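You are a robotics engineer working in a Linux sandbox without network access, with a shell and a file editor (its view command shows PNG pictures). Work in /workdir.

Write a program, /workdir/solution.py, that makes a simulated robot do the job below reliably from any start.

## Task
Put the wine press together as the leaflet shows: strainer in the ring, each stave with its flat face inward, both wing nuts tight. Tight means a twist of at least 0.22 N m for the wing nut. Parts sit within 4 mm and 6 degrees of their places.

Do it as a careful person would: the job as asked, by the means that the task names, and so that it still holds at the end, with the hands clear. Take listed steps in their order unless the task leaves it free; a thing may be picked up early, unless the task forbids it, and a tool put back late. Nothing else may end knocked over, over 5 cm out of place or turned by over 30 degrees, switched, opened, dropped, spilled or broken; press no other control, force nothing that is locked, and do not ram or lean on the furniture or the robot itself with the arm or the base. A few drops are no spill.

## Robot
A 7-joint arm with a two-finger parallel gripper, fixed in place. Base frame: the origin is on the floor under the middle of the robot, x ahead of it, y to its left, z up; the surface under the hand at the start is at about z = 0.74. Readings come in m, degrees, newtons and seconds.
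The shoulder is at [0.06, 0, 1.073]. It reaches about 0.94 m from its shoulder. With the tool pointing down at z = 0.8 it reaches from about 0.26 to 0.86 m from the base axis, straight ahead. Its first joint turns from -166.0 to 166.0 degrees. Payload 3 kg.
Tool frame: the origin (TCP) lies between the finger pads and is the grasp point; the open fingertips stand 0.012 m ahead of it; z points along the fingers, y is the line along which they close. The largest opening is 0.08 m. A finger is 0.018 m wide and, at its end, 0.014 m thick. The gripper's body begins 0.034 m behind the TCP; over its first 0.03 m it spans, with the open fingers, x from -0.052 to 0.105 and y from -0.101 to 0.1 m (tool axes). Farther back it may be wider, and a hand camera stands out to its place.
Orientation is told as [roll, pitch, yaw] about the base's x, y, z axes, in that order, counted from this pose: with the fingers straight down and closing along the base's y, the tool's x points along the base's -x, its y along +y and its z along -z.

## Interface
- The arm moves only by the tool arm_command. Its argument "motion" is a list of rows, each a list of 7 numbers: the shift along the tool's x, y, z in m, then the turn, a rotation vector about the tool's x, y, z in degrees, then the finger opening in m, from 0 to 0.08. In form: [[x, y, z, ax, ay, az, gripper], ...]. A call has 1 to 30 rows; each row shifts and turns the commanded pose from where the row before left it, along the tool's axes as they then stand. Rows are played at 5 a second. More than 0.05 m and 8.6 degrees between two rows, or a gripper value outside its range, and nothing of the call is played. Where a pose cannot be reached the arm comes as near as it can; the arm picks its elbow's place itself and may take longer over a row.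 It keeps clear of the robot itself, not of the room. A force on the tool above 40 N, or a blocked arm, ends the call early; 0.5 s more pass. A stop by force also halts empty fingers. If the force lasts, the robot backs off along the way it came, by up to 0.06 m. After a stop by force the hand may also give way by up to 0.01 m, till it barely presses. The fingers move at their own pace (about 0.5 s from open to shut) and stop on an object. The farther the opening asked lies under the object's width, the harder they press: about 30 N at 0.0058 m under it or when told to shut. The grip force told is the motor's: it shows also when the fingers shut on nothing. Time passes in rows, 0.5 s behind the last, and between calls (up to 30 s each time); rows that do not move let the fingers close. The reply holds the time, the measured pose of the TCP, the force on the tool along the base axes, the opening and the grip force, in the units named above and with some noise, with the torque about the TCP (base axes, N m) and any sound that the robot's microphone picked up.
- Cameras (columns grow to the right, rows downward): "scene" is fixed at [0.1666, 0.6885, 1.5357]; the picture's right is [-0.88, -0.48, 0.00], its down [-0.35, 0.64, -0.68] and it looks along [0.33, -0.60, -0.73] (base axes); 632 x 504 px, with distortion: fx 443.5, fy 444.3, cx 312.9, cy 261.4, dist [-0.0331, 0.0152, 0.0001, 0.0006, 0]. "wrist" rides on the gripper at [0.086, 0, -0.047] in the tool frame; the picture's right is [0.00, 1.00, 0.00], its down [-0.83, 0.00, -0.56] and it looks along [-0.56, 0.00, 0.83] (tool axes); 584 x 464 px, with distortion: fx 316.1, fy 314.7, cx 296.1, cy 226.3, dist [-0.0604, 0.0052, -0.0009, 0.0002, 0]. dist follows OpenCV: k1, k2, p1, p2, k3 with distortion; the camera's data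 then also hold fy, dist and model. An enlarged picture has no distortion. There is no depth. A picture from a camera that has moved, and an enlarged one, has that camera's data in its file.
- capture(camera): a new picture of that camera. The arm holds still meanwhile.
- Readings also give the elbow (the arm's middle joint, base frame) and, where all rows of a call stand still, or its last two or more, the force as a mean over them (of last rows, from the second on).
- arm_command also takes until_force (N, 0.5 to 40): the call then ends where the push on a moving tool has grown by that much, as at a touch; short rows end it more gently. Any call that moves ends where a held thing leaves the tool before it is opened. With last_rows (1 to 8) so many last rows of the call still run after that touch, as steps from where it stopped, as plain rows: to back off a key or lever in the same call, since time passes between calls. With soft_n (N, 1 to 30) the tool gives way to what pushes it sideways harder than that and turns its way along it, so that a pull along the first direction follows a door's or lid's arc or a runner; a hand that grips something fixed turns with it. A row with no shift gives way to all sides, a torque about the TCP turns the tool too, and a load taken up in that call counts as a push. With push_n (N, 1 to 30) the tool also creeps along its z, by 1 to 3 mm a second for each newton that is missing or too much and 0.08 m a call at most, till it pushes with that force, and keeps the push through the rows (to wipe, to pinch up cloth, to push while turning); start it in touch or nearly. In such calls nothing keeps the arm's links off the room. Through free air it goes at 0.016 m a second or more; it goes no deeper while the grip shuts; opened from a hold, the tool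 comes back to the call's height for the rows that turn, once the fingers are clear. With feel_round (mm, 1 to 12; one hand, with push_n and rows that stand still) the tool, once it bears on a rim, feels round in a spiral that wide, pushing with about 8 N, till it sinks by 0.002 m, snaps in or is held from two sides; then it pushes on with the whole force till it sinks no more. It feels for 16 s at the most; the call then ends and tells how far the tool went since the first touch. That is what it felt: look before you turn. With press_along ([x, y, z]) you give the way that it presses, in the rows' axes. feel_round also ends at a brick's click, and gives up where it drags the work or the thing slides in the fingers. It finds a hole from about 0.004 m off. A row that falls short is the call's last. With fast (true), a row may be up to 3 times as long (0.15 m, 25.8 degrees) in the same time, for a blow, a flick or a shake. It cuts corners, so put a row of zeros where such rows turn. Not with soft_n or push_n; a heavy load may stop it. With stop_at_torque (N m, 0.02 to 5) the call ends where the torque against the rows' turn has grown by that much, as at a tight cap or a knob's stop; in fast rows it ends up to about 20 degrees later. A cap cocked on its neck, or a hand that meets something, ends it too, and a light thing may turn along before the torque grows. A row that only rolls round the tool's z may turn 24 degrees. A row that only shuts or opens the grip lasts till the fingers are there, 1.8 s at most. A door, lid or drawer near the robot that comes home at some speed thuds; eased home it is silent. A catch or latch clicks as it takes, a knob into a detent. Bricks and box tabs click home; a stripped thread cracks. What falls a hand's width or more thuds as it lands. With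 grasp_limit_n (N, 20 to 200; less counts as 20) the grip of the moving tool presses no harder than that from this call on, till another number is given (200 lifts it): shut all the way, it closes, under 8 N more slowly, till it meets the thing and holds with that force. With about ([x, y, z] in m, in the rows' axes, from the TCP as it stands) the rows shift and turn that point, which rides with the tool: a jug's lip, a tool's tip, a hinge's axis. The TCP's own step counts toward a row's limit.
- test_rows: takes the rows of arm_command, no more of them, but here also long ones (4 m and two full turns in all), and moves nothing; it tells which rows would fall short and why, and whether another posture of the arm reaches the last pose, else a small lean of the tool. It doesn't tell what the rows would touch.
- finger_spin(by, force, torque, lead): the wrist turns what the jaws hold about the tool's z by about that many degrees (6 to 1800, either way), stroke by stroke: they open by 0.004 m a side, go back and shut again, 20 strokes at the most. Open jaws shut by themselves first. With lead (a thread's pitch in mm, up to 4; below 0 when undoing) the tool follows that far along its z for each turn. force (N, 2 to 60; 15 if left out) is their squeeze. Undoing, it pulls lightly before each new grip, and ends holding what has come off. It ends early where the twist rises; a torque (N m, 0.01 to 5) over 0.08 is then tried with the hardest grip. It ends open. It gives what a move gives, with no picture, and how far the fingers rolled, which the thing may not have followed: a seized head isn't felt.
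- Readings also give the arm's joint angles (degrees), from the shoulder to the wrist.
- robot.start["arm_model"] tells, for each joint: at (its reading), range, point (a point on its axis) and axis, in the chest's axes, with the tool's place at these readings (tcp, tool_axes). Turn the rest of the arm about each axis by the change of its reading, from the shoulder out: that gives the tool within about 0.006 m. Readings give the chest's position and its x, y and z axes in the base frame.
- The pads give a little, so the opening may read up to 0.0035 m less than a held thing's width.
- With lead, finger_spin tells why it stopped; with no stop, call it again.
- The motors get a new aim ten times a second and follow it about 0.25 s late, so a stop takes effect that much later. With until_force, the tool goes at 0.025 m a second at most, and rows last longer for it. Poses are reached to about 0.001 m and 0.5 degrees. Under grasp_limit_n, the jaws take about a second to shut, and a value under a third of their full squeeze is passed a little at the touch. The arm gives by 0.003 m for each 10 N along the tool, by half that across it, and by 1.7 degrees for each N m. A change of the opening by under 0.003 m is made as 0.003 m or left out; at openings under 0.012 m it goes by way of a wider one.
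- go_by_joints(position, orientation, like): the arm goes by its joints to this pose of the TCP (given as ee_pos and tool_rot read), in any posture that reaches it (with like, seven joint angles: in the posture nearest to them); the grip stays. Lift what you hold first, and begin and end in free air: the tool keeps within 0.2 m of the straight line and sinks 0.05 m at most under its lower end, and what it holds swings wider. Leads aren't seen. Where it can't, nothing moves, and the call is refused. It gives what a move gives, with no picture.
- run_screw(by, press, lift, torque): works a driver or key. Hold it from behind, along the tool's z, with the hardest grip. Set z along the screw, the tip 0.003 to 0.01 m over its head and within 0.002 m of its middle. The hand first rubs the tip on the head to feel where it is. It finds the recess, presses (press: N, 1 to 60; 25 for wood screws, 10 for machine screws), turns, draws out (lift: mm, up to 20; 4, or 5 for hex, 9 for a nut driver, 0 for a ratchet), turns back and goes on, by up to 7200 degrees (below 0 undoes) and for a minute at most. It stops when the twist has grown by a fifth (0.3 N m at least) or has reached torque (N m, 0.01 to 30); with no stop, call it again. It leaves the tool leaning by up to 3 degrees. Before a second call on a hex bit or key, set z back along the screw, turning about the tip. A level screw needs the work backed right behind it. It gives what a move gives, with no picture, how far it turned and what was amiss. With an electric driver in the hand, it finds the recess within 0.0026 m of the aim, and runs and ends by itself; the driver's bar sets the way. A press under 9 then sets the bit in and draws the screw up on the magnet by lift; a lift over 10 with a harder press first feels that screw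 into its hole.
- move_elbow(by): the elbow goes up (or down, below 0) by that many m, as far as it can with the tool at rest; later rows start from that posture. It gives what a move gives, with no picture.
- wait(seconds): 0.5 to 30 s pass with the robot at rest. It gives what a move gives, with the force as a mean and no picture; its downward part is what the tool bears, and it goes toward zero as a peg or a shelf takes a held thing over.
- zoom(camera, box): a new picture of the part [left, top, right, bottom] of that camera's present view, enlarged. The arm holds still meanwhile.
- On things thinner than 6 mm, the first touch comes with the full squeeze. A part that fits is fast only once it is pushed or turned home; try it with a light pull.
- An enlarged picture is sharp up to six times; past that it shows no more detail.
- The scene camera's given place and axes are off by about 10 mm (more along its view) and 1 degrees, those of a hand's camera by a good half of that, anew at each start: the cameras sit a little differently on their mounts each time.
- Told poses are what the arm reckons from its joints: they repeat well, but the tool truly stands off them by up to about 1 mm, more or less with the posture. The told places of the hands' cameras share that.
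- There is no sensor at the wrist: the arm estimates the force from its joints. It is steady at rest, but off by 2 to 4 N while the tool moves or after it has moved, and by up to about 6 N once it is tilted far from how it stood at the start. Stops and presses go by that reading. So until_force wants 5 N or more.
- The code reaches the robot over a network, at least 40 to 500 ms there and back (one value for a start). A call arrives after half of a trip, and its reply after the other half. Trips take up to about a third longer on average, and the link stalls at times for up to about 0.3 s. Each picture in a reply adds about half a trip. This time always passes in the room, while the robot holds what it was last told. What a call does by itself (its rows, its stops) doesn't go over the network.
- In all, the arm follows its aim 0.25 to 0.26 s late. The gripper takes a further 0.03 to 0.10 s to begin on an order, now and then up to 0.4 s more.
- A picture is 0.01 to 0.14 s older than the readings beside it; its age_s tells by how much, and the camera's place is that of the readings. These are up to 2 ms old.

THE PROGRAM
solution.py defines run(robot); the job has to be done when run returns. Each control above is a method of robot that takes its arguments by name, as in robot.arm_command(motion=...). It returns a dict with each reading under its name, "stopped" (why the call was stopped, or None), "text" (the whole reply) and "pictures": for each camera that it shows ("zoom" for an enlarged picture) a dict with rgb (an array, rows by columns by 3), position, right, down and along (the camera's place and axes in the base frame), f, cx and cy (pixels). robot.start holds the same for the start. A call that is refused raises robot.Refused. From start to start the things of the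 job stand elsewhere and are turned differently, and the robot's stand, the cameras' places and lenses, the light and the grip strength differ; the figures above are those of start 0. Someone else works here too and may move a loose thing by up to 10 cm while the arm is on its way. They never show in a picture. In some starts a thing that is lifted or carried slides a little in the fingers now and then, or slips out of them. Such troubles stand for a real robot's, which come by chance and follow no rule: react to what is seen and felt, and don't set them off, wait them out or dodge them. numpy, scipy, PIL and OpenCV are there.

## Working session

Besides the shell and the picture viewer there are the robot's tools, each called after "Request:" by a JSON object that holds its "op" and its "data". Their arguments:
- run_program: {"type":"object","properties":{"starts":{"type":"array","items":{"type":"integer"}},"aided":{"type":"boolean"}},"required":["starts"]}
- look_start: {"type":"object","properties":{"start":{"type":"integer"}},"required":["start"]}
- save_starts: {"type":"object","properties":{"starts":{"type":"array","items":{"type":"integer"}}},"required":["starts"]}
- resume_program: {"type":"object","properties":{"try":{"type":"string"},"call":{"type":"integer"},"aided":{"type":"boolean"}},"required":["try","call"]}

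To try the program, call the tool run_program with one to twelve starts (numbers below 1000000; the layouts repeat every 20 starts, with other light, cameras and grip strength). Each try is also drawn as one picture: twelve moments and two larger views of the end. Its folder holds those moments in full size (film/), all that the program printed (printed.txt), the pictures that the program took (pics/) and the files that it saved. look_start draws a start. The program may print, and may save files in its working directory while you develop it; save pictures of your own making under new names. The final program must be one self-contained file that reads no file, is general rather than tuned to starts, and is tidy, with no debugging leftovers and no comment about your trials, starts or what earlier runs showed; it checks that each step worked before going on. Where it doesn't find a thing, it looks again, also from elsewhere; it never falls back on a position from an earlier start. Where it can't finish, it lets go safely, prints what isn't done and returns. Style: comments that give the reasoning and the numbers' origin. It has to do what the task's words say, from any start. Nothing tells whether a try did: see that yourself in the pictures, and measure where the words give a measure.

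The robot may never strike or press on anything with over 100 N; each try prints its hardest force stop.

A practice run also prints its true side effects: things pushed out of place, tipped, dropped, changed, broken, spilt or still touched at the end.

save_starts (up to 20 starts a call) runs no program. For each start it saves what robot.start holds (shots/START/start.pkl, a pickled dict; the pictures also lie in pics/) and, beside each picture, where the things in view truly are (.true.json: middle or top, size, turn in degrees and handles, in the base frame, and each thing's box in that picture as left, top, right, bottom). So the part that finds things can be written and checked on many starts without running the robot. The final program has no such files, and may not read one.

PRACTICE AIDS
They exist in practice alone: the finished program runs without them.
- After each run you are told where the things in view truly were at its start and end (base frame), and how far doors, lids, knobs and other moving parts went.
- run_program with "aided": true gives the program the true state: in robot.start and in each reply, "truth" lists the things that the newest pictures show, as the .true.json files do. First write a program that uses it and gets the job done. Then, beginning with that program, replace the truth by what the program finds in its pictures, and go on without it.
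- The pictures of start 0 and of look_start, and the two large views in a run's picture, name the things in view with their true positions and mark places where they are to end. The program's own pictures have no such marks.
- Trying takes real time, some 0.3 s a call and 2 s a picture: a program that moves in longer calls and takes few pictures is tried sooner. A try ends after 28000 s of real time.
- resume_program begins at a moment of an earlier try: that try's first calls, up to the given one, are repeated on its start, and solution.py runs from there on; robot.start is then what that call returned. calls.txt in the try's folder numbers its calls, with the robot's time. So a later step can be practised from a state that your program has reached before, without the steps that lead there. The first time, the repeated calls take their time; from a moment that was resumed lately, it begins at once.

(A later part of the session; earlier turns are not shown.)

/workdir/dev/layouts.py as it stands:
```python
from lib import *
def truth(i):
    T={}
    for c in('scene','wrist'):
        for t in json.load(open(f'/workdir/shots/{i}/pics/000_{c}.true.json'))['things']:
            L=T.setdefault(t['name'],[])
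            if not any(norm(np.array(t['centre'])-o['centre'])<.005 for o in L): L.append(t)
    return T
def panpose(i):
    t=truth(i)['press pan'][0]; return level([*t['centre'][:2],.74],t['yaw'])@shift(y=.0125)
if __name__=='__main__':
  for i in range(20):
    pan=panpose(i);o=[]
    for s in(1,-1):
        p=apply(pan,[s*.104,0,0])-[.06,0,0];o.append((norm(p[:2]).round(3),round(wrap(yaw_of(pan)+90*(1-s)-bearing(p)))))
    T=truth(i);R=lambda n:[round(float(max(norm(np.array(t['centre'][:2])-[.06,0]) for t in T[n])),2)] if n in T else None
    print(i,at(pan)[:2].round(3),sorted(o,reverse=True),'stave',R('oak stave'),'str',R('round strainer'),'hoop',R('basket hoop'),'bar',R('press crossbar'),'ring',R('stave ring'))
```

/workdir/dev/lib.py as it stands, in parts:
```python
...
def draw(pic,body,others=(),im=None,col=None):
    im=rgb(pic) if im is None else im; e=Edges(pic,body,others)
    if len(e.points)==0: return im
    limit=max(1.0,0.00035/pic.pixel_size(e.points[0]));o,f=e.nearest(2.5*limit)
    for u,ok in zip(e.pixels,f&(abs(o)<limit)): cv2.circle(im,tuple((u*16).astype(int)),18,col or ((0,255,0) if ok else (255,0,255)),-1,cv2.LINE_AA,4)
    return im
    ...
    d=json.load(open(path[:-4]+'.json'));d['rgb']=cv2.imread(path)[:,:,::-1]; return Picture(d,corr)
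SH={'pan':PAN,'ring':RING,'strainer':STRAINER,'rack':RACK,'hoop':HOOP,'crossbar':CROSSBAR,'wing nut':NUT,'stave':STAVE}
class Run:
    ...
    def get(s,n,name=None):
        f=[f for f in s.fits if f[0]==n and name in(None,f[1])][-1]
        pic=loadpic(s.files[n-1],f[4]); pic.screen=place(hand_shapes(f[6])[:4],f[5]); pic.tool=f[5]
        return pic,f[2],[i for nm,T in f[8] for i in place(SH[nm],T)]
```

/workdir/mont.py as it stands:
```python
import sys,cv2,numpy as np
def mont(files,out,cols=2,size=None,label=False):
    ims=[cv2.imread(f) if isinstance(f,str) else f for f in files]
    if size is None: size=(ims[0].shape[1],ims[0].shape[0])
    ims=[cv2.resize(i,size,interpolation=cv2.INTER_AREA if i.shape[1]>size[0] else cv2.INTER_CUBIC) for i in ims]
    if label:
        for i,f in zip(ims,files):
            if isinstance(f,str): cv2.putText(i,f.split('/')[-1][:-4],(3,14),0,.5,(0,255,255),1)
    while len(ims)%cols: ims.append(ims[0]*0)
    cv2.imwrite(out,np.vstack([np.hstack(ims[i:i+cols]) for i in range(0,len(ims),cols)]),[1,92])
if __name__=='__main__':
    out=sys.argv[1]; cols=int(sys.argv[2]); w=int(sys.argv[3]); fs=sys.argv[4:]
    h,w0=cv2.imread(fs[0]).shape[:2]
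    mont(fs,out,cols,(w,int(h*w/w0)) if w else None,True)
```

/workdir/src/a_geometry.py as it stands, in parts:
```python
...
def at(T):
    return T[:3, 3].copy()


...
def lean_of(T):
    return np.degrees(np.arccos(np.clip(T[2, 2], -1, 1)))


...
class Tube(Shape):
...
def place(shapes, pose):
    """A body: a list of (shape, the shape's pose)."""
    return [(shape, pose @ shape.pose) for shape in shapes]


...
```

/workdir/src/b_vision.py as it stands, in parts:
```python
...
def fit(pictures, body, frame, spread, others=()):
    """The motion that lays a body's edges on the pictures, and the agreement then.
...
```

View /workdir/start0/pics/000_scene.png

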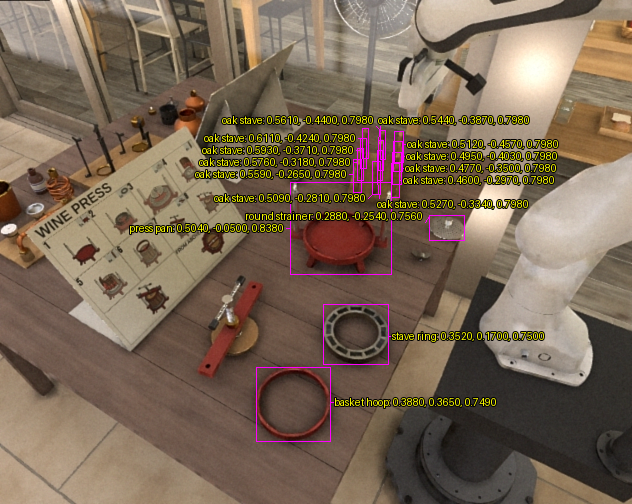

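```bash
cd /workdir && python3 dev/layouts.py && python3 mont.py v/a.jpg 4 500 $(for i in 0 1 2 3 4 5 6 7 8 9 10 11; do echo shots/$i/pics/000_scene.png; done) && python3 mont.py v/b.jpg 4 500 $(for i in 12 13 14 15 16 17 18 19; do echo shots/$i/pics/000_scene.png; done); python3 - <<'E'
import pickle,json,numpy as np
for i in range(20):
    s=pickle.load(open(f'/workdir/shots/{i}/start.pkl','rb'))
    print(i,s['ee_pos'],s['tool_rot'],np.round(s['pictures']['scene']['position'],2),np.round(s['pictures']['scene']['along'],2))
print(s.keys())
E
```

```text
0 [ 0.5   -0.038] [(np.float64(0.537), 21), (np.float64(0.351), -147)] stave [0.7] str [0.34] hoop [0.49] bar None ring [0.34]
1 [0.373 0.448] [(np.float64(0.594), 58), (np.float64(0.514), -102)] stave [0.73] str [0.41] hoop [0.66] bar None ring [0.54]
2 [0.386 0.302] [(np.float64(0.497), -54), (np.float64(0.411), 102)] stave [0.73] str [0.67] hoop [0.59] bar None ring [0.44]
3 [0.356 0.376] [(np.float64(0.495), 75), (np.float64(0.485), -80)] stave [0.72] str [0.66] hoop [0.66] bar None ring [0.48]
4 [0.307 0.295] [(np.float64(0.471), -30), (np.float64(0.31), 130)] stave [0.66] str [0.37] hoop [0.59] bar None ring [0.45]
5 [ 0.493 -0.034] [(np.float64(0.539), -1), (np.float64(0.331), 178)] stave [0.72] str [0.5] hoop [0.57] bar None ring [0.41]
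6 [0.46  0.346] [(np.float64(0.633), 3), (np.float64(0.425), -176)] stave [0.78] str [0.8] hoop [0.61] bar None ring [0.53]
7 [0.375 0.422] [(np.float64(0.568), 62), (np.float64(0.504), -97)] stave [0.7] str [0.46] hoop [0.69] bar None ring [0.51]
8 [0.37 0.44] [(np.float64(0.627), -29), (np.float64(0.455), 139)] stave [0.73] str [0.45] hoop [0.71] bar None ring [0.57]
9 [0.577 0.096] [(np.float64(0.56), 66), (np.float64(0.512), -92)] stave [0.72] str [0.39] hoop [0.68] bar None ring [0.51]
10 [ 0.361 -0.351] [(np.float64(0.567), 2), (np.float64(0.359), -177)] stave [0.78] str [0.48] hoop [0.54] bar None ring [0.42]
11 [0.326 0.382] [(np.float64(0.499), 65), (np.float64(0.453), -90)] stave [0.71] str [0.65] hoop [0.67] bar None ring [0.49]
12 [ 0.51  -0.041] [(np.float64(0.556), 4), (np.float64(0.348), -173)] stave [0.77] str [0.44] hoop [0.58] bar None ring [0.37]
13 [0.313 0.437] [(np.float64(0.544), 63), (np.float64(0.485), -95)] stave [0.66] str [0.4] hoop [0.71] bar None ring [0.54]
14 [0.447 0.416] [(np.float64(0.602), 66), (np.float64(0.552), -93)] stave [0.8] str [0.56] hoop [0.64] bar None ring [0.51]
15 [0.583 0.454] [(np.float64(0.796), 4), (np.float64(0.589), -174)] stave [0.77] str [0.5] hoop [0.63] bar None ring [0.47]
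16 [0.409 0.436] [(np.float64(0.663), -4), (np.float64(0.455), 175)] stave [0.72] str [0.43] hoop [0.65] bar None ring [0.54]
17 [0.405 0.43 ] [(np.float64(0.588), 65), (np.float64(0.534), -94)] stave [0.74] str [0.44] hoop [0.63] bar None ring [0.48]
18 [0.383 0.419] [(np.float64(0.633), -2), (np.float64(0.425), 177)] stave [0.64] str [0.74] hoop [0.66] bar None ring [0.59]
19 [0.378 0.484] [(np.float64(0.602), 72), (np.float64(0.575), -87)] stave [0.82] str [0.75] hoop [0.72] bar None ring [0.58]
0 [0.3879, -0.1522, 1.1026] [0.0, 0.1, 0.0] [0.17 0.69 1.54] [ 0.33 -0.6  -0.73]
1 [0.1905, 0.3781, 1.1014] [0.0, 0.0, 0.0] [ 0.41 -0.19  1.68] [-0.02  0.55 -0.83]
2 [0.479, 0.0781, 1.1194] [0.0, 0.0, -0.1] [-0.41  0.4   1.55] [ 0.7   0.03 -0.71]
3 [0.3962, 0.0467, 1.1116] [0.1, -0.1, 0.1] [-0.47  0.78  1.42] [ 0.72 -0.28 -0.63]
4 [0.3254, 0.4517, 1.0439] [0.0, -0.1, 0.2] [-0.49  0.5   1.56] [ 0.68 -0.04 -0.73]
5 [0.3862, -0.2791, 1.1208] [0.0, 0.1, 0.0] [0.29 0.63 1.72] [ 0.22 -0.48 -0.85]
6 [0.4367, 0.2108, 1.0305] [0.0, 0.0, 0.1] [-0.55  0.85  1.77] [ 0.67 -0.26 -0.7 ]
7 [0.2881, 0.3904, 1.1132] [0.0, 0.0, 0.0] [-0.27  0.84  1.68] [ 0.5  -0.27 -0.82]
8 [0.349, 0.4375, 1.0376] [0.0, 0.0, 0.0] [-0.64  0.55  1.94] [ 0.61 -0.05 -0.79]
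9 [0.4265, -0.0862, 1.034] [0.0, 0.0, 0.0] [0.58 0.98 1.56] [ 0.01 -0.7  -0.72]
10 [-0.0479, -0.4337, 1.0861] [0.1, 0.0, 0.1] [0.36 0.42 1.6 ] [ 0.02 -0.65 -0.76]
11 [0.3724, -0.0238, 1.1245] [0.0, 0.0, 0.0] [ 0.52 -0.08  1.73] [-0.14  0.45 -0.88]
12 [0.4329, -0.2194, 1.0375] [0.1, -0.1, -0.1] [0.17 0.77 1.49] [ 0.32 -0.65 -0.69]
13 [0.4182, 0.2779, 1.0653] [0.0, 0.0, 0.1] [-0.49  0.66  1.6 ] [ 0.61 -0.1  -0.79]
14 [0.4754, -0.0511, 1.1175] [0.0, 0.0, 0.0] [-0.56  0.94  1.77] [ 0.64 -0.32 -0.69]
15 [0.3205, 0.4436, 1.0533] [0.0, 0.0, 0.0] [ 0.47 -0.35  1.61] [ 0.    0.64 -0.77]
16 [0.5004, 0.0351, 1.0308] [0.0, 0.0, 0.0] [-0.38  0.85  1.42] [ 0.7  -0.33 -0.63]
17 [0.2189, 0.4078, 1.1216] [0.0, 0.0, 0.1] [-0.8   0.42  1.68] [ 0.78  0.03 -0.63]
18 [-0.0, 0.3915, 1.0894] [0.0, 0.0, 0.1] [ 0.48 -0.11  1.69] [-0.14  0.53 -0.84]
19 [0.3941, 0.2084, 1.016] [0.0, 0.0, 0.0] [-0.49  0.81  1.94] [ 0.58 -0.14 -0.81]
dict_keys(['stopped', 'text', 'time', 'ee_pos', 'tool_rot', 'contact_force', 'ft_torque', 'gripper_width', 'finger_force', 'joint angles', 'elbow', 'chest position', 'chest axes', 'pictures', 'arm_model'])
```

View /workdir/v/a.jpg

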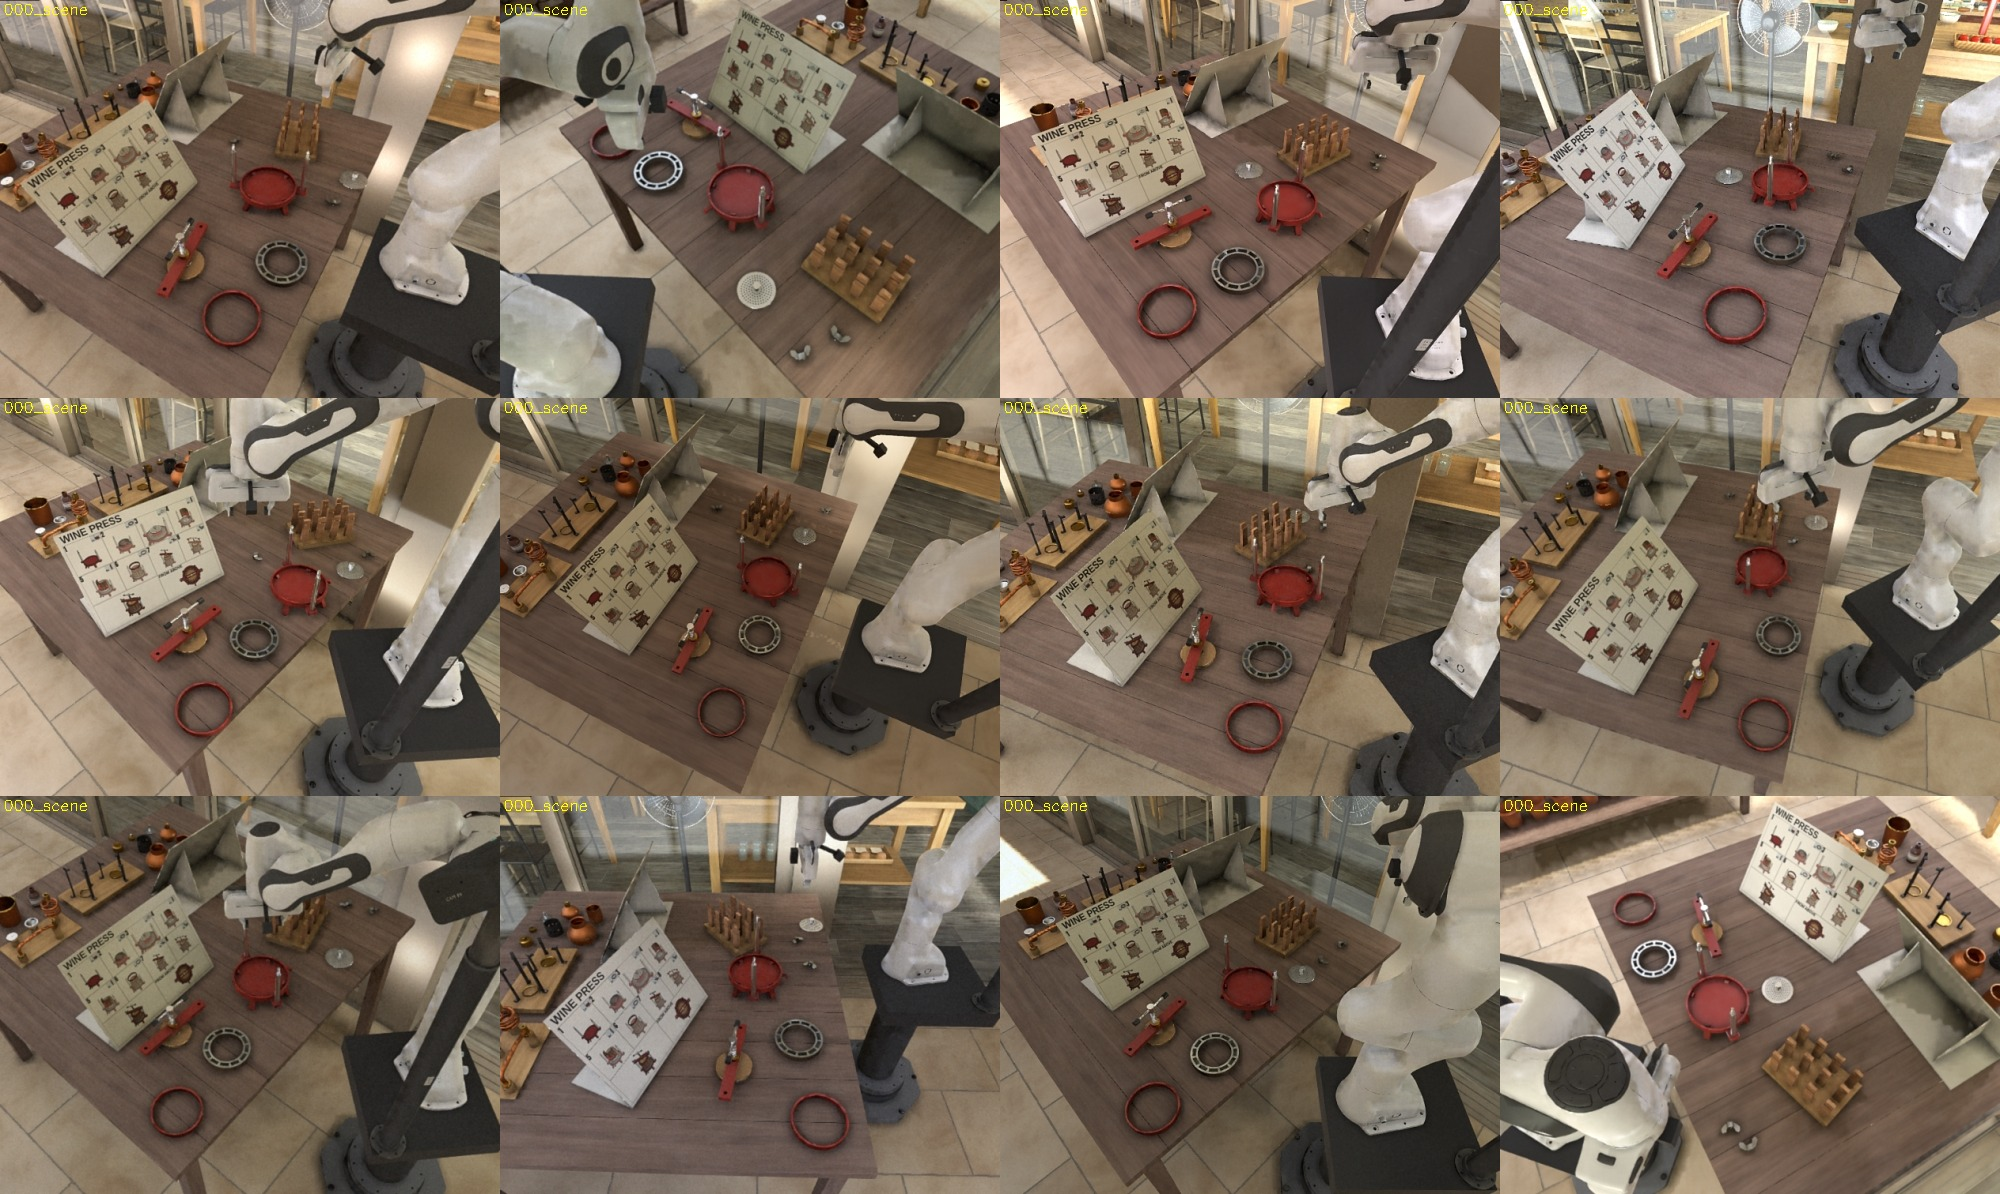

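View /workdir/v/b.jpg

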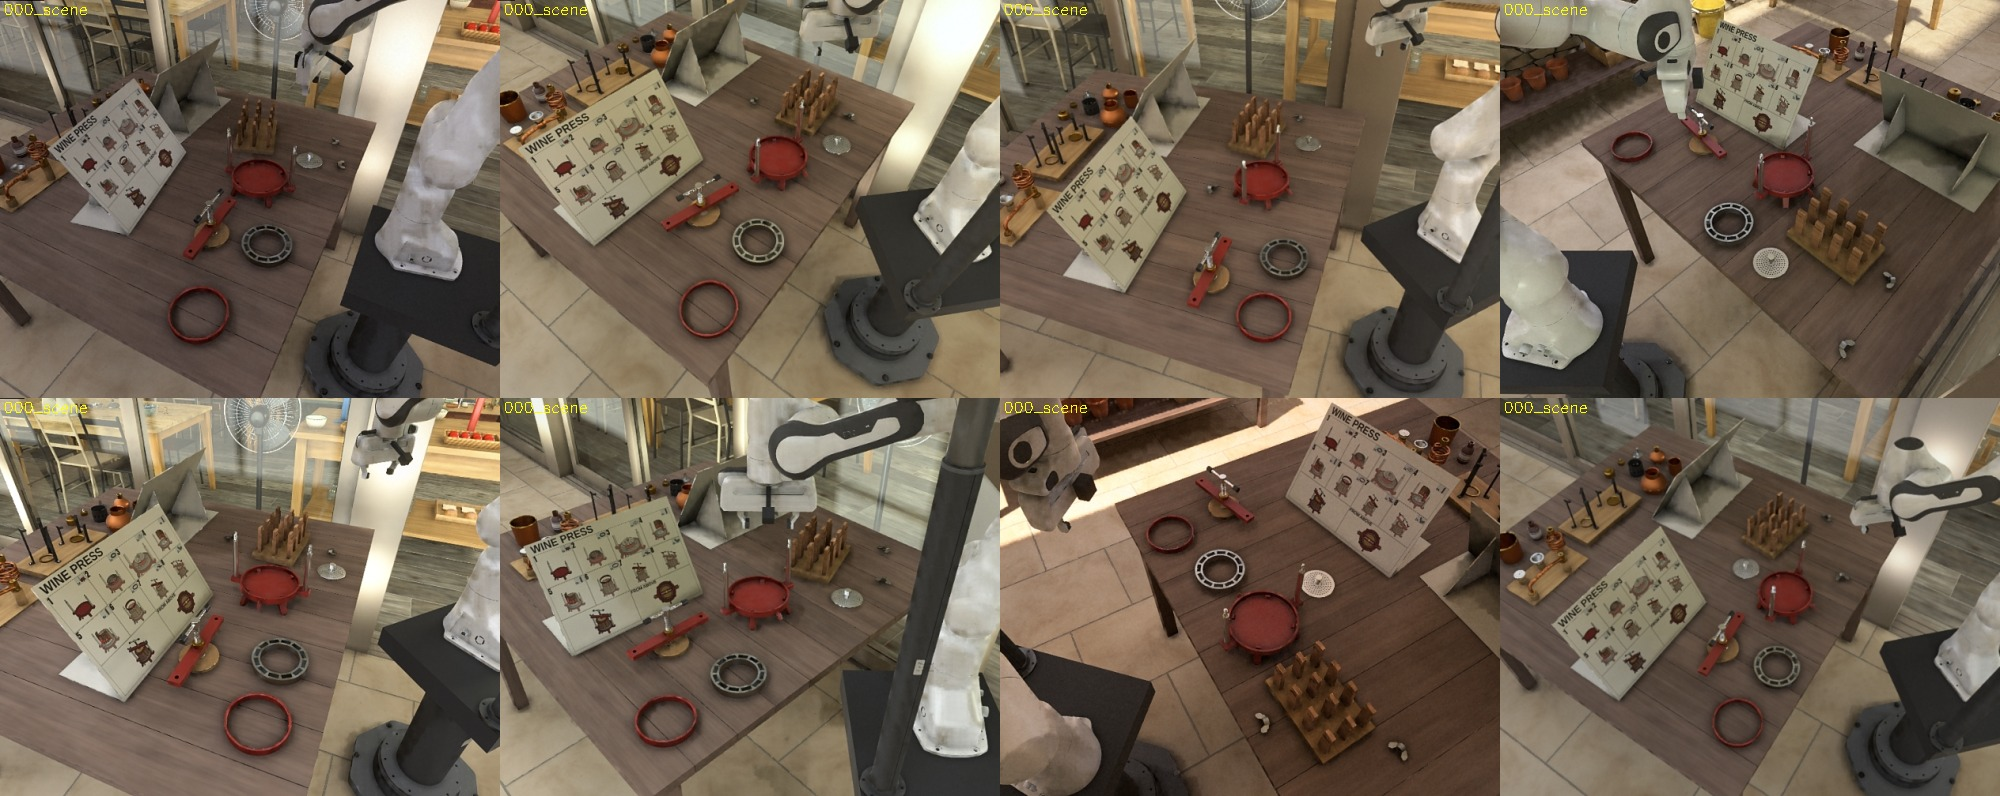

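```bash
cd /workdir && grep -n "=====" runs/018_start0/log.txt | tr '\n' ';' | cut -c1-900; echo; awk '/===== stave 1$/,/===== stave 5/' runs/018_start0/log.txt | grep -v "choose\|review" | cut -c1-190 | head -90
```

```text
1:   0.0 ===== finding the parts;54:  87.8 ===== ring;76: 123.9 ===== strainer;115: 188.5 ===== stave 1;137: 223.9 ===== stave 2;159: 264.4 ===== stave 3;183: 304.4 ===== stave 4;208: 353.3 ===== stave 5;231: 392.2 ===== stave 6;254: 430.7 ===== stave 7;277: 469.2 ===== stave 8;300: 510.9 ===== stave 9;329: 558.2 ===== stave 10;352: 593.4 ===== stave 11;374: 634.3 ===== stave 12;405: 697.2 ===== hoop;427: 731.3 ===== crossbar;630:1131.0 ===== wing nut 1;704:1252.2 ===== wing nut 2;

 188.5 ===== stave 1
 194.4   fit 051_stave pic 30  0.95 [ 0.5 -0.3 -0.4][ 0.3 -0.   0.1] [[ 0.6129 -0.423   0.7457] yaw -161.9 lean 0.3]
 198.1   feel False left [ 0.1  0.3 -0.2] | p [ 0.6126 -0.4226  0.8799] pol [-34.  -0.  -0.] F [-0.2, 1.4, 2.0] T [-0.17, 0.03, -0.17] w 0.0182 
 200.1   feel False left [0.1 0.2 0.3] | p [ 0.6126 -0.4226  0.8494] pol [-34.  -0.  -0.] F [-0.4, 0.6, 1.6] T [-0.15, 0.01, -0.08] w 0.0182 
 202.3   grip 0.0 | p [ 0.6126 -0.4225  0.8496] pol [-34.  -0.  -0.] F [-0.3, 0.8, 1.8] T [-0.14, 0.02, -0.08] w 0.0093 
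 203.6 take stave 12s 
 210.4   fit 052_stave pic 31 HELD 0.9 [ 0.1  0.3 -0.3][-0.2  0.2 -0.6] [[ 0.5463 -0.0723  0.9498] yaw -39.8 lean 0.3]
 210.4   fit 053_pan pic 32  0.91 [-0.2 -0.7  0.2][ 0.  -0.  -0.3] [[ 0.5006 -0.038   0.7396] yaw 20.7 lean 0.0]
 210.4   fit 054_crossbar pic 32  0.85 [-0.9  0.9  0.1][ 0.   0.  -1.3] [[0.5732 0.2953 0.7403] yaw 99.8 lean 0.0]
 210.4   fit 055_ring pic 33  0.97 [-0.  -0.4  0.5][ 0.  0. -0.] [[ 0.5009 -0.0375  0.7857] yaw -38.9 lean 0.1]
 210.4 bring  12s 
 218.0   feel False left [ 0.3 -0.  -1.6] | p [ 0.5446 -0.0737  0.8933] pol [60. -0. -0.] F [1.3, 1.5, 4.6] T [-0.23, 0.11, -0.15] w 0.0093 
 218.0 set_in  20s 
 220.3   grip 0.016 | p [ 0.5443 -0.0733  0.8921] pol [60.  0. -0.] F [0.0, 1.8, 1.5] T [-0.2, 0.01, -0.07] w 0.0163 
 221.7 let_go  5s 
 223.9   fit 056_stave pic 34  0.97 [ 0.3  0.7 -0.3][0.6 0.  0.2] [[ 0.5455 -0.0725  0.7893] yaw -38.7 lean 0.6]
 223.9   fit 057_stave pic 34  0.84 [-0.8 -0.2 -4.6][-0.4  0.1  0.6] [[ 0.5444 -0.0735  0.791 ] yaw -38.3 lean 0.5]
 223.9 inspect stave 4s (array([-0.0001,  0.0003, -0.0003]), np.float64(0.6546465190716126))
 223.9 ===== stave 2
 230.5   fit 058_stave pic 36  0.94 [ 0.6  0.1 -0.3][0.1 0.  0.1] [[ 0.5635 -0.4387  0.7458] yaw -161.9 lean 0.1]
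 234.2   feel False left [-0.  -0.   0.2] | p [ 0.5635 -0.4385  0.8796] pol [-31.  -0.  -0.] F [-0.2, 1.1, 2.3] T [-0.1, -0.14, -0.05] w 0.0163 
 236.3   feel False left [-0.  0.  0.] | p [ 0.5635 -0.4386  0.8498] pol [-31.  -0.  -0.] F [-0.2, 0.5, 3.0] T [-0.17, -0.06, -0.01] w 0.0163 
 238.6   grip 0.0 | p [ 0.5634 -0.4387  0.8497] pol [-31.   0.  -0.] F [-0.7, 1.6, 2.8] T [-0.27, -0.07, -0.01] w 0.0093 
 239.9 take stave 13s 
 247.5   fit 059_stave pic 37 HELD 0.91 [-0.3  0.5 -0.5][0.  0.  1.2] [[ 0.5564 -0.0461  0.9503] yaw -7.9 lean 0.4]
 247.5   fit 060_pan pic 38  0.91 [-0.1 -0.4  0.1][ 0.  -0.  -0.1] [[ 0.5007 -0.0382  0.74  ] yaw 20.9 lean 0.0]
 247.5   fit 061_crossbar pic 38  0.65 [-0.5  0.1  0. ][ 0.   0.  -0.9] [[0.5735 0.2946 0.7403] yaw 100.3 lean 0.0]
 247.5   fit 062_ring pic 39  0.99 [-0.2 -0.2 -0.1][ 0.   0.  -0.1] [[ 0.5006 -0.0377  0.7856] yaw -39.0 lean 0.1]
 247.5 bring  12s 
 258.6   feel True left [ 0.   0.4 -1.7] | p [ 0.5574 -0.0474  0.8935] pol [85.  0.  0.] F [1.3, 0.9, 2.0] T [-0.01, 0.08, -0.04] w 0.0093 stopped in row 1: the force on the tool changed by
 258.6 set_in  24s 
 260.9   grip 0.016 | p [ 0.5574 -0.0474  0.8935] pol [85.  0.  0.] F [0.6, 0.9, 0.2] T [-0.01, 0.04, -0.03] w 0.0163 
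 262.2 let_go  4s 
 264.4   fit 063_stave pic 40  0.94 [-0.5  0.2 -0.1][ 0.3  0.1 -1. ] [[ 0.5565 -0.0463  0.7894] yaw -10.0 lean 0.4]
 264.4   fit 064_stave pic 40  0.92 [-0.5  0.1 -5.6][ 0.4  0.1 -1.1] [[ 0.5564 -0.0465  0.7899] yaw -10.1 lean 0.5]
 264.4 inspect stave 3s (array([-0.0004, -0.0001, -0.0001]), np.float64(1.086253623741009))
 264.4 ===== stave 3
 269.7   fit 065_pan pic 41  0.75 [0.1 0.7 0.2][ 0.  -0.  -0.1] [[ 0.5006 -0.0374  0.74  ] yaw 20.8 lean 0.0]
 269.7   fit 066_rack pic 41  0.93 [ 0.8 -0.5 -0.4][ 0.   0.  -0.1] [[ 0.5377 -0.3594  0.7397] yaw 17.9 lean 0.0]
 269.7   fit 067_stave pic 42  0.92 [-0.2  0.7 -0.1][-0.4 -0.   0.1] [[ 0.5948 -0.3687  0.746 ] yaw -161.8 lean 0.4]
 273.5   feel False left [ 0.3 -0.2  0.1] | p [ 0.5949 -0.3695  0.8799] pol [143.   0.   1.] F [0.1, 1.4, 1.3] T [-0.09, 0.0, -0.04] w 0.0163 
 276.4   feel False left [ 0.2  0.4 -1. ] | p [ 0.5949 -0.3698  0.851 ] pol [143.   0.   1.] F [0.9, 0.8, 0.8] T [-0.12, 0.15, -0.1] w 0.0163 
 278.7   grip 0.0 | p [ 0.595  -0.3697  0.8509] pol [143.   0.   1.] F [0.8, 1.0, 0.9] T [-0.13, 0.14, -0.1] w 0.0093 
 280.2 take stave 13s 
 288.5   fit 068_stave pic 43 HELD 0.86 [-0.4  0.6 -0.6][0.4 0.3 0.8] [[ 0.5525 -0.017   0.9507] yaw 21.8 lean 0.5]
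 288.5   fit 069_pan pic 44  0.89 [-0.2  0.4 -0.4][-0.   0.   0.1] [[ 0.5003 -0.0377  0.7394] yaw 20.9 lean 0.0]
 288.5   fit 070_rack pic 44  0.86 [-0.9  2.  -0.5][ 0.   0.  -0.3] [[ 0.536  -0.357   0.7396] yaw 17.8 lean 0.0]
 288.5   fit 071_ring pic 45  0.97 [ 0.2  0.2 -0.2][ 0.   0.  -0.2] [[ 0.5008 -0.0375  0.7854] yaw -39.2 lean 0.1]
 288.5 bring  13s 
 298.5   feel False left [-0.3  0.  -0.3] | p [ 0.5541 -0.0172  0.9066] pol [-68.  -0.  -0.] F [0.9, 2.9, 0.5] T [-0.25, 0.05, -0.2] w 0.0093 
 298.5 set_in  22s 
 300.8   grip 0.016 | p [ 0.5541 -0.0171  0.9066] pol [-68.  -0.  -0.] F [0.2, 2.7, 0.7] T [-0.26, 0.1, -0.2] w 0.0163 
 302.1 let_go  5s 
 304.4   fit 072_stave pic 46  0.87 [ 0.2 -0.3  0.1][-0.6 -0.  -0. ] [[ 0.5543 -0.0175  0.7894] yaw 20.8 lean 0.5]
 304.4   fit 073_stave pic 46  0.66 [ 0.4 -0.6 -0.6][-0.5 -0.1  0.2] [[ 0.5545 -0.0178  0.7947] yaw 21.0 lean 0.5]
 304.4 inspect stave 3s (array([-0.    ,  0.0002,  0.0001]), np.float64(0.5898267102632868))
 304.4 ===== stave 4
 310.2   fit 074_stave pic 48  0.96 [ 0.7 -0.7 -0.5][0.5 0.  0.1] [[ 0.5141 -0.4555  0.7457] yaw -161.9 lean 0.5]
 313.9   feel False left [-0.5 -0.6  0. ] | p [ 0.5142 -0.4538  0.8796] pol [-27.  -0.  -0.] F [0.5, 1.2, 1.7] T [-0.09, -0.06, 0.09] w 0.0192 
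 315.9   feel False left [-0.3  0.3  0.1] | p [ 0.5141 -0.4549  0.8495] pol [-27.  -0.  -0.] F [-0.3, 0.9, 2.5] T [-0.1, -0.08, -0.11] w 0.0192 
 318.2   grip 0.0 | p [ 0.5142 -0.4548  0.8497] pol [-27.  -0.  -0.] F [-0.3, 1.0, 2.7] T [-0.09, -0.1, -0.1] w 0.0093 
 319.7 take stave 13s 
 329.5   fit 075_stave pic 49 HELD 0.81 [-0.   0.2 -0.2][-0.9 -0.1 -0.5] [[0.5372 0.0077 0.95  ] yaw 50.1 lean 0.7]
 329.5   fit 076_pan pic 50  0.9 [-0.2  0.2  0.1][-0.   0.   0.2] [[ 0.5005 -0.0377  0.7398] yaw 20.9 lean 0.0]
 329.5   fit 077_crossbar pic 50  0.87 [-0.6  1.3  0.1][ 0.   0.  -1.2] [[0.5734 0.2957 0.7404] yaw 99.9 lean 0.0]
 329.5   fit 078_ring pic 51  1.0 [-0.3  0.3  0.2][-0.  -0.   0.2] [[ 0.5005 -0.0372  0.7856] yaw -38.9 lean 0.1]
 329.5 bring  15s 
 339.7   feel True left [ -1.4   0.4 -16.9] | p [0.5391 0.0057 0.9087] pol [141.   1.   1.] F [0.2, 0.7, 1.6] T [0.02, 0.02, -0.13] w 0.0093 stopped in row 2: the force on the tool changed b
 341.8   fit 079_stave pic 52 HELD 0.82 [-0.8 -0.1  0.3][ 0.8  0.3 -0. ] [[0.5367 0.0068 0.8094] yaw 51.1 lean 0.9]
 341.8   fit 080_ring pic 53  1.0 [ 0.  -0.1 -0.2][-0. -0.  0.] [[ 0.5005 -0.0372  0.7855] yaw -38.9 lean 0.1]
 347.1   feel False left [ 0.2 -0.2 -1.5] | p [0.5369 0.0068 0.8929] pol [141.   1.  -0.] F [-0.4, 1.1, 5.1] T [-0.13, 0.03, -0.12] w 0.0093 
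 347.1 set_in  38s 
 349.4   grip 0.016 | p [0.5368 0.0067 0.8914] pol [141.   1.  -0.] F [-0.1, 1.2, 1.7] T [-0.14, -0.06, -0.19] w 0.0163 
 351.0 let_go  5s 
 353.3   fit 081_stave pic 54  0.85 [-0.3  0.   0. ][0.3 0.1 0.4] [[0.536  0.0071 0.7895] yaw 51.5 lean 0.4]
 353.3   fit 082_stave pic 54  0.88 [ 0.3 -0.6 -5.4][0.1 0.2 0.3] [[0.5366 0.0065 0.79  ] yaw 51.4 lean 0.3]
 353.3 inspect stave 2s (array([ 0.0005, -0.0006,  0.0006]), np.float64(0.35432394964916836))
 353.3 ===== stave 5
```

```bash
cd /workdir && sed -n 76,114p runs/018_start0/log.txt | grep -v "review" | cut -c1-170; grep -n -i "thud\|heard\|sound" runs/01[78]_start*/calls.txt runs/01[78]_start*/log.txt runs/01[78]_start*/printed.txt | cut -c1-250 | head; python3 - <<'E'
import json,collections
c=collections.Counter()
for i in range(20):
    for k in('scene','wrist'):
        for t in json.load(open(f'/workdir/shots/{i}/pics/000_{k}.true.json'))['things']: c[t['name']]+=1
print(c)
E
ls runs; head -5 runs/018_start0/calls.txt
```

```text
 123.9 ===== strainer
 123.9   choose 0.6s cost 0 open 0.035 [[0.35, -12.74, -0.0, -0.0], [0.44, -34.05, 0.02, 0.1]]
 129.8   fit 041_rack pic 19  0.92 [-0.8  0.9 -0.5][0.  0.  0.1] [[ 0.5361 -0.3581  0.7396] yaw 18.1 lean 0.0]
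 129.8   fit 042_strainer pic 20  0.95 [-5.9  0.9 -0.3][0. 0. 0.] [[ 0.2885 -0.2528  0.74  ] yaw 0.0 lean 0.0]
 134.5   feel False left [-0.4 -0.2 -0.9] | p [ 0.2889 -0.2526  0.7979] pol [-12.  -0.   0.] F [0.5, 1.0, 1.9] T [0.02, 0.09, 0.03] w 0.0349 
 136.9   feel False left [-0.1  0.2  0.1] | p [ 0.2886 -0.253   0.7669] pol [-12.  -0.   0.] F [-0.6, 1.6, 2.0] T [-0.13, -0.01, -0.15] w 0.0349 
 139.2   grip 0.0 | p [ 0.2887 -0.2529  0.7669] pol [-12.  -0.   0.] F [-0.6, 1.5, 1.9] T [-0.12, 0.01, -0.16] w 0.0173 
 140.8 take strainer 13s 
 140.8   choose 0.6s cost 0 open 0.023 [[0.44, -4.05, -0.06, 0.31]]
 142.5   STOP 15 {} | p [ 0.2892 -0.252   0.8466] pol [-12.  -0.   0.] F [0.9, 1.7, 1.0] T [-0.13, 0.01, -0.13] w 0.0 stopped in row 2: the held thing left the tool; th
 142.5 !! bring the arm did not get to its aim (stopped in row 2: the held thing left the tool; the commanded pose is now the measured one)
 142.5 !! set_in the arm did not get to its aim (stopped in row 2: the held thing left the tool; the commanded pose is now the measured one)
 145.1 recover  2s 
 145.1   choose 0.2s cost 0 open 0.000 [[0.38, 0.12, -0.07, 34.0]]
 149.1   choose 0.3s cost 0 open 0.000 [[0.38, 0.07, -0.04, 34.0]]
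 152.8   fit 043_strainer pic 22  0.96 [-1.8  1.4 -0.7][0. 0. 0.] [[ 0.2902 -0.2535  0.7395] yaw 0.0 lean 0.0]
 152.8 find strainer 6s 
 152.8   choose 0.5s cost 0 open 0.035 [[0.34, -12.24, -0.0, -0.0], [0.44, 145.95, 0.02, 0.1]]
 157.0   fit 044_rack pic 23  0.92 [-0.9  1.  -0.5][ 0.   0.  -0.1] [[ 0.536  -0.3579  0.7397] yaw 18.0 lean 0.0]
 157.0   fit 045_strainer pic 24  0.92 [0.1 0.1 0.4][0. 0. 0.] [[ 0.2903 -0.2534  0.7399] yaw 0.0 lean 0.0]
 161.8   feel False left [ 0.3 -0.4 -0.5] | p [ 0.29   -0.253   0.7974] pol [-12.   0.  -0.] F [-0.4, 1.8, 1.8] T [-0.26, -0.08, -0.07] w 0.0349 
 164.0   feel False left [-0.1 -0.6 -0.2] | p [ 0.2904 -0.2528  0.7671] pol [-12.   0.  -0.] F [-0.4, 2.3, 2.3] T [-0.24, -0.01, -0.16] w 0.0349 
 166.3   grip 0.0 | p [ 0.2905 -0.2528  0.7672] pol [-12.   0.  -0.] F [-0.6, 2.6, 3.0] T [-0.25, 0.12, -0.17] w 0.0173 
 167.7 take strainer 16s 
 167.7   choose 0.3s cost 0 open 0.023 [[0.44, -3.96, 0.12, 0.09]]
 174.1   fit 046_strainer pic 25 HELD 0.97 [-0.1  0.9 -0. ][-0.1 -0.1 -0. ] [[ 0.5013 -0.0372  0.9505] yaw 50.8 lean 0.2]
 174.1   fit 047_pan pic 26  0.89 [-0.   0.2  0. ][0.  0.  0.1] [[ 0.5006 -0.0376  0.7397] yaw 21.0 lean 0.0]
 174.1   fit 048_ring pic 27  1.0 [ 0.2  0.5 -0.2][-0. -0.  0.] [[ 0.5009 -0.037   0.7852] yaw -38.9 lean 0.1]
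 174.1 bring  11s 
 182.2   feel False left [ 0.2 -0.6 -1.4] | p [ 0.5005 -0.0373  0.8119] pol [-4.  0.  0.] F [-0.8, 0.8, 6.1] T [-0.35, -0.18, -0.04] w 0.0173 
 182.2 set_in  19s 
 184.8   grip 0.024 | p [ 0.5004 -0.0372  0.8119] pol [-4.  0.  0.] F [-0.8, 2.0, 3.0] T [-0.25, -0.12, 0.01] w 0.0243 
 186.2 let_go  4s 
 188.5   fit 049_strainer pic 28  0.88 [ 0.8 -0.2 -0.6][-0.1 -0.   0. ] [[ 0.5017 -0.0372  0.7846] yaw 51.1 lean 0.0]
 188.5   fit 050_strainer pic 28  0.87 [ 0.8 -0.2 -6.6][-0.1 -0.   0. ] [[ 0.5017 -0.0372  0.7846] yaw 51.1 lean 0.0]
 188.5 inspect strainer 2s (array([ 0.0008, -0.0001, -0.0006]), np.float64(0.13073980213427688))
Counter({'oak stave': 480, 'press pan': 40, 'stave ring': 40, 'round strainer': 40, 'basket hoop': 40})
002_start11
003_start11
004_start11
005_start11
006_start11
007_start11
008_start11
009_start11
010_start11
010_start15
011_start11
012_start11
013_start11
014_start11
015_start11
016_start11
016_start15
016_start19
017_start0
018_start0
018_start11
018_start2
1 1.1 s test_rows
2 3.4 s arm_command
3 4.5 s arm_command
4 4.8 s capture
5 5.1 s test_rows
```

```bash
cd /workdir && ls runs/018_start0/*hoop*; grep -n "hoop" runs/018_start0/log.txt | cut -c1-170; python3 mont.py v/a.jpg 2 700 $(ls runs/018_start0/*hoop*.jpg | tail -5 | head -4)
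```

```text
runs/018_start0/155_hoop.jpg
runs/018_start0/156_hoop.jpg
runs/018_start0/160_hoop.jpg
runs/018_start0/161_hoop.jpg
405: 697.2 ===== hoop
408: 703.2   fit 155_hoop pic 114  0.69 [-2.8 -0.1 -0.1][0. 0. 0.] [[0.3883 0.3664 0.7401] yaw 0.0 lean 0.0]
412: 713.4 take hoop 13s 
414: 719.0   fit 156_hoop pic 115 HELD 0.71 [-0.5  0.4 -6. ][ 0.7  1.6 -0. ] [[ 0.4998 -0.036   0.9475] yaw -40.4 lean 1.4]
424: 731.3   fit 160_hoop pic 118  0.67 [-0.6  0.  -2.7][-0.1  0.2  0. ] [[ 0.4989 -0.0373  0.8771] yaw -40.9 lean 0.3]
425: 731.3   fit 161_hoop pic 118  0.72 [-0.6  0.  -7.7][ 0.2 -0.1  0. ] [[ 0.4989 -0.0373  0.8781] yaw -40.9 lean 0.1]
426: 731.3 inspect hoop 2s (array([-0.0006,  0.0001, -0.0017]), np.float64(0.21954461416055362))
```

View /workdir/v/a.jpg

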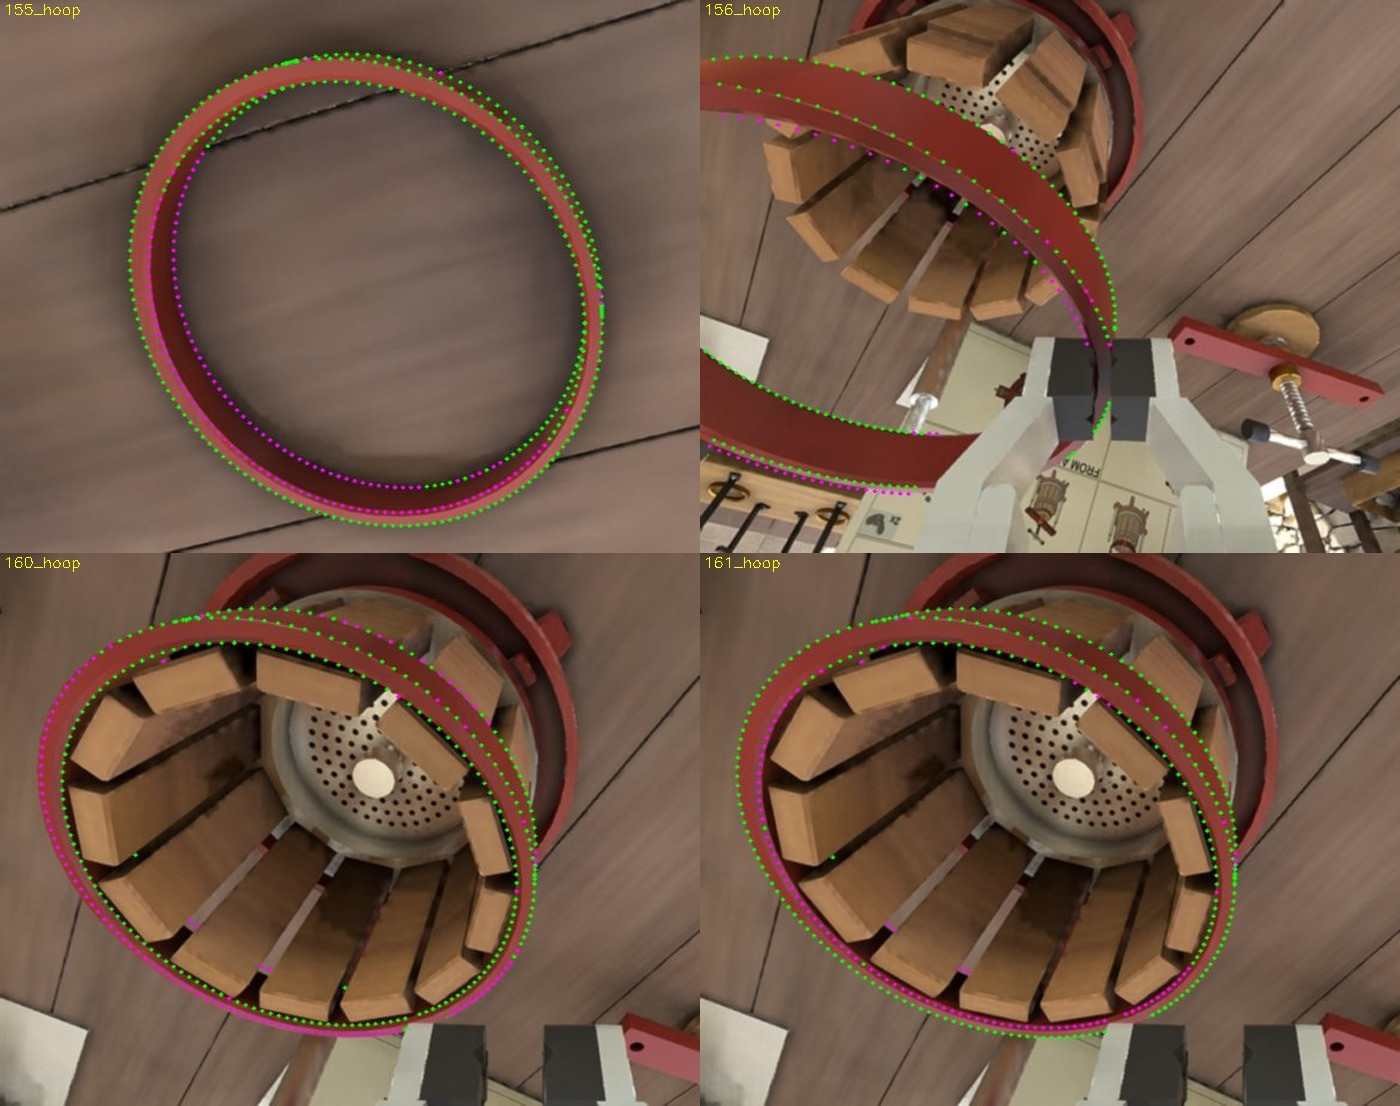

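```bash
cd /workdir/dev && cat > h1.py <<'E'
from lib import *
R=Run('018_start0')
pic,T,oth=R.get(114,'hoop')
pic2,T2,oth2=R.get(118,'hoop')
pic3,T3,oth3=R.get(115,'hoop')
res=[]
for ri in (.0635,.064,.0645,.065):
  for ro in (.068,.0684,.0688):
    for h in (.014,.015,.016,.017,.018):
        S=[Tube(ri,ro,0,h)]
        m,a=fit([pic],place(S,T),T,[.002,.002,.0003,0,0,0],oth)
        res.append((a,ri,ro,h))
res.sort(reverse=True)
for a,ri,ro,h in res[:8]:
    S=[Tube(ri,ro,0,h)]
    m2,a2=fit([pic2],place(S,T2),T2,[.001,.001,.002,1,1,0],oth2)
    m3,a3=fit([pic3],place(S,T3),T3,[.002,.002,.004,2,2,0],oth3)
    print(round(a,2),ri,ro,h,round(a2,2),at(m2@T2),round(a3,2),at(m3@T3),lean_of(m3@T3).round(1))
E
python3 h1.py; grep -o '"name": "basket hoop"[^}]*' ../shots/0/pics/000_scene.true.json | head -2; python3 -c "
import json
for t in json.load(open('/workdir/shots/0/pics/000_scene.true.json'))['things']:
    if 'stave' not in t['name'] or 'ring' in t['name']: print(t)"
```

```text
"name": "basket hoop", "centre": [0.388, 0.365, 0.749], "size": [0.137, 0.137, 0.018], "yaw": -66.0, "tilt": 0, "foot_top_z": [0.74, 0.758], "box": [256, 367, 330, 441]
{'name': 'press pan', 'centre': [0.504, -0.05, 0.838], 'size': [0.236, 0.198, 0.196], 'yaw': 21.0, 'tilt': 0, 'foot_top_z': [0.74, 0.936], 'box': [290, 182, 391, 274]}
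{'name': 'stave ring', 'centre': [0.352, 0.17, 0.75], 'size': [0.136, 0.136, 0.02], 'yaw': -94.0, 'tilt': 0, 'foot_top_z': [0.74, 0.76], 'box': [323, 304, 388, 364]}
{'name': 'round strainer', 'centre': [0.288, -0.254, 0.756], 'size': [0.093, 0.093, 0.032], 'yaw': 176.0, 'tilt': 0, 'foot_top_z': [0.74, 0.772], 'box': [429, 215, 464, 240]}
{'name': 'basket hoop', 'centre': [0.388, 0.365, 0.749], 'size': [0.137, 0.137, 0.018], 'yaw': -66.0, 'tilt': 0, 'foot_top_z': [0.74, 0.758], 'box': [256, 367, 330, 441]}Traceback (most recent call last):
  File "/workdir/dev/h1.py", line 3, in <module>
    pic,T,oth=R.get(114,'hoop')
              ~~~~~^^^^^^^^^^^^
  File "/workdir/dev/lib.py", line 23, in get
    return pic,f[2],[i for nm,T in f[8] for i in place(SH[nm],T)]
                                                       ~~^^^^
KeyError: 'stud'
```

```bash
cd /workdir/dev && sed -i "s/'stave':STAVE}/'stave':STAVE,'stud':STUD}/" lib.py && python3 h1.py
```

```text
0.91 0.0635 0.0688 0.016 0.66 [ 0.4993 -0.0374  0.8789] 0.77 [ 0.5001 -0.0359  0.9476] 1.7
0.81 0.065 0.0688 0.016 0.87 [ 0.4994 -0.0373  0.8797] 0.71 [ 0.4999 -0.0359  0.9481] 2.3
0.8 0.0635 0.0688 0.015 0.67 [ 0.4992 -0.0373  0.8797] 0.56 [ 0.4995 -0.0359  0.9491] 1.8
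0.79 0.0635 0.0688 0.017 0.69 [ 0.4993 -0.0373  0.8778] 0.68 [ 0.4999 -0.0359  0.9481] 1.8
0.78 0.065 0.0688 0.015 0.81 [ 0.4994 -0.0373  0.8807] 0.51 [ 0.4998 -0.036   0.9491] 2.3
0.78 0.0635 0.0684 0.017 0.71 [ 0.4988 -0.0373  0.8776] 0.69 [ 0.4997 -0.0358  0.9478] 1.7
0.77 0.0645 0.068 0.018 0.93 [ 0.4984 -0.0373  0.8789] 0.88 [ 0.4991 -0.0359  0.9477] 1.6
0.77 0.0645 0.0684 0.018 0.85 [ 0.4988 -0.0372  0.8784] 0.91 [ 0.4998 -0.0359  0.9471] 1.6
```

```bash
cd /workdir/dev && cat > h1.py <<'E'
from lib import *
R=Run('018_start0')
P=[R.get(n,'hoop') for n in (114,118,115)]
res=[]
for ri in (.0642,.0645,.0648):
  for ro in (.0682,.0685):
    for c,rm in ((0,0),(.002,.0635),(.003,.0635),(.004,.0635)):
        S=[Tube(ri,ro,0,.018)]+([Tube(rm,ri,c,.018-c,edges=None)] if c else [])
        out=[fit([p],place(S,T),T,s,o) for (p,T,o),s in zip(P,([.002,.002,.0005,0,0,0],[.001,.001,.002,1,1,0],[.002,.002,.004,2,2,0]))]
        res.append((np.mean([o[1] for o in out]),ri,ro,c,[round(o[1],2) for o in out],[at(o[0]@p[1]) for o,p in zip(out,P)],S,out))
res.sort(key=lambda r:-r[0])
for r in res[:6]: print(*r[:6])
S,out=res[0][6:]
mont([draw(p,place(S,o[0]@T),oth) for (p,T,oth),o in zip(P,out)],'../v/a.jpg',3,(660,524))
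E
python3 h1.py
```

```text
0.9173434856175972 0.0648 0.0685 0.002 [0.88, 0.95, 0.92] [array([0.3884, 0.3664, 0.7397]), array([ 0.499 , -0.0373,  0.8781]), array([ 0.4999, -0.0359,  0.947 ])]
0.9088713219148001 0.0645 0.0682 0.002 [0.85, 0.94, 0.93] [array([0.388 , 0.3661, 0.7408]), array([ 0.4985, -0.0373,  0.8787]), array([ 0.4995, -0.0358,  0.9473])]
0.9026641611349734 0.0648 0.0685 0.003 [0.83, 0.95, 0.92] [array([0.3884, 0.3664, 0.7397]), array([ 0.499 , -0.0373,  0.8781]), array([ 0.4999, -0.0359,  0.947 ])]
0.8980694798451808 0.0645 0.0682 0.003 [0.82, 0.94, 0.93] [array([0.388 , 0.3661, 0.7408]), array([ 0.4985, -0.0373,  0.8787]), array([ 0.4995, -0.0358,  0.9473])]
0.8953548135967525 0.0648 0.0685 0.004 [0.81, 0.95, 0.92] [array([0.3884, 0.3664, 0.7397]), array([ 0.499 , -0.0373,  0.8781]), array([ 0.4999, -0.0359,  0.947 ])]
0.8918937141584281 0.0645 0.0682 0.004 [0.81, 0.94, 0.92] [array([0.388 , 0.3661, 0.7408]), array([ 0.4985, -0.0373,  0.8787]), array([ 0.4995, -0.0358,  0.9473])]
```

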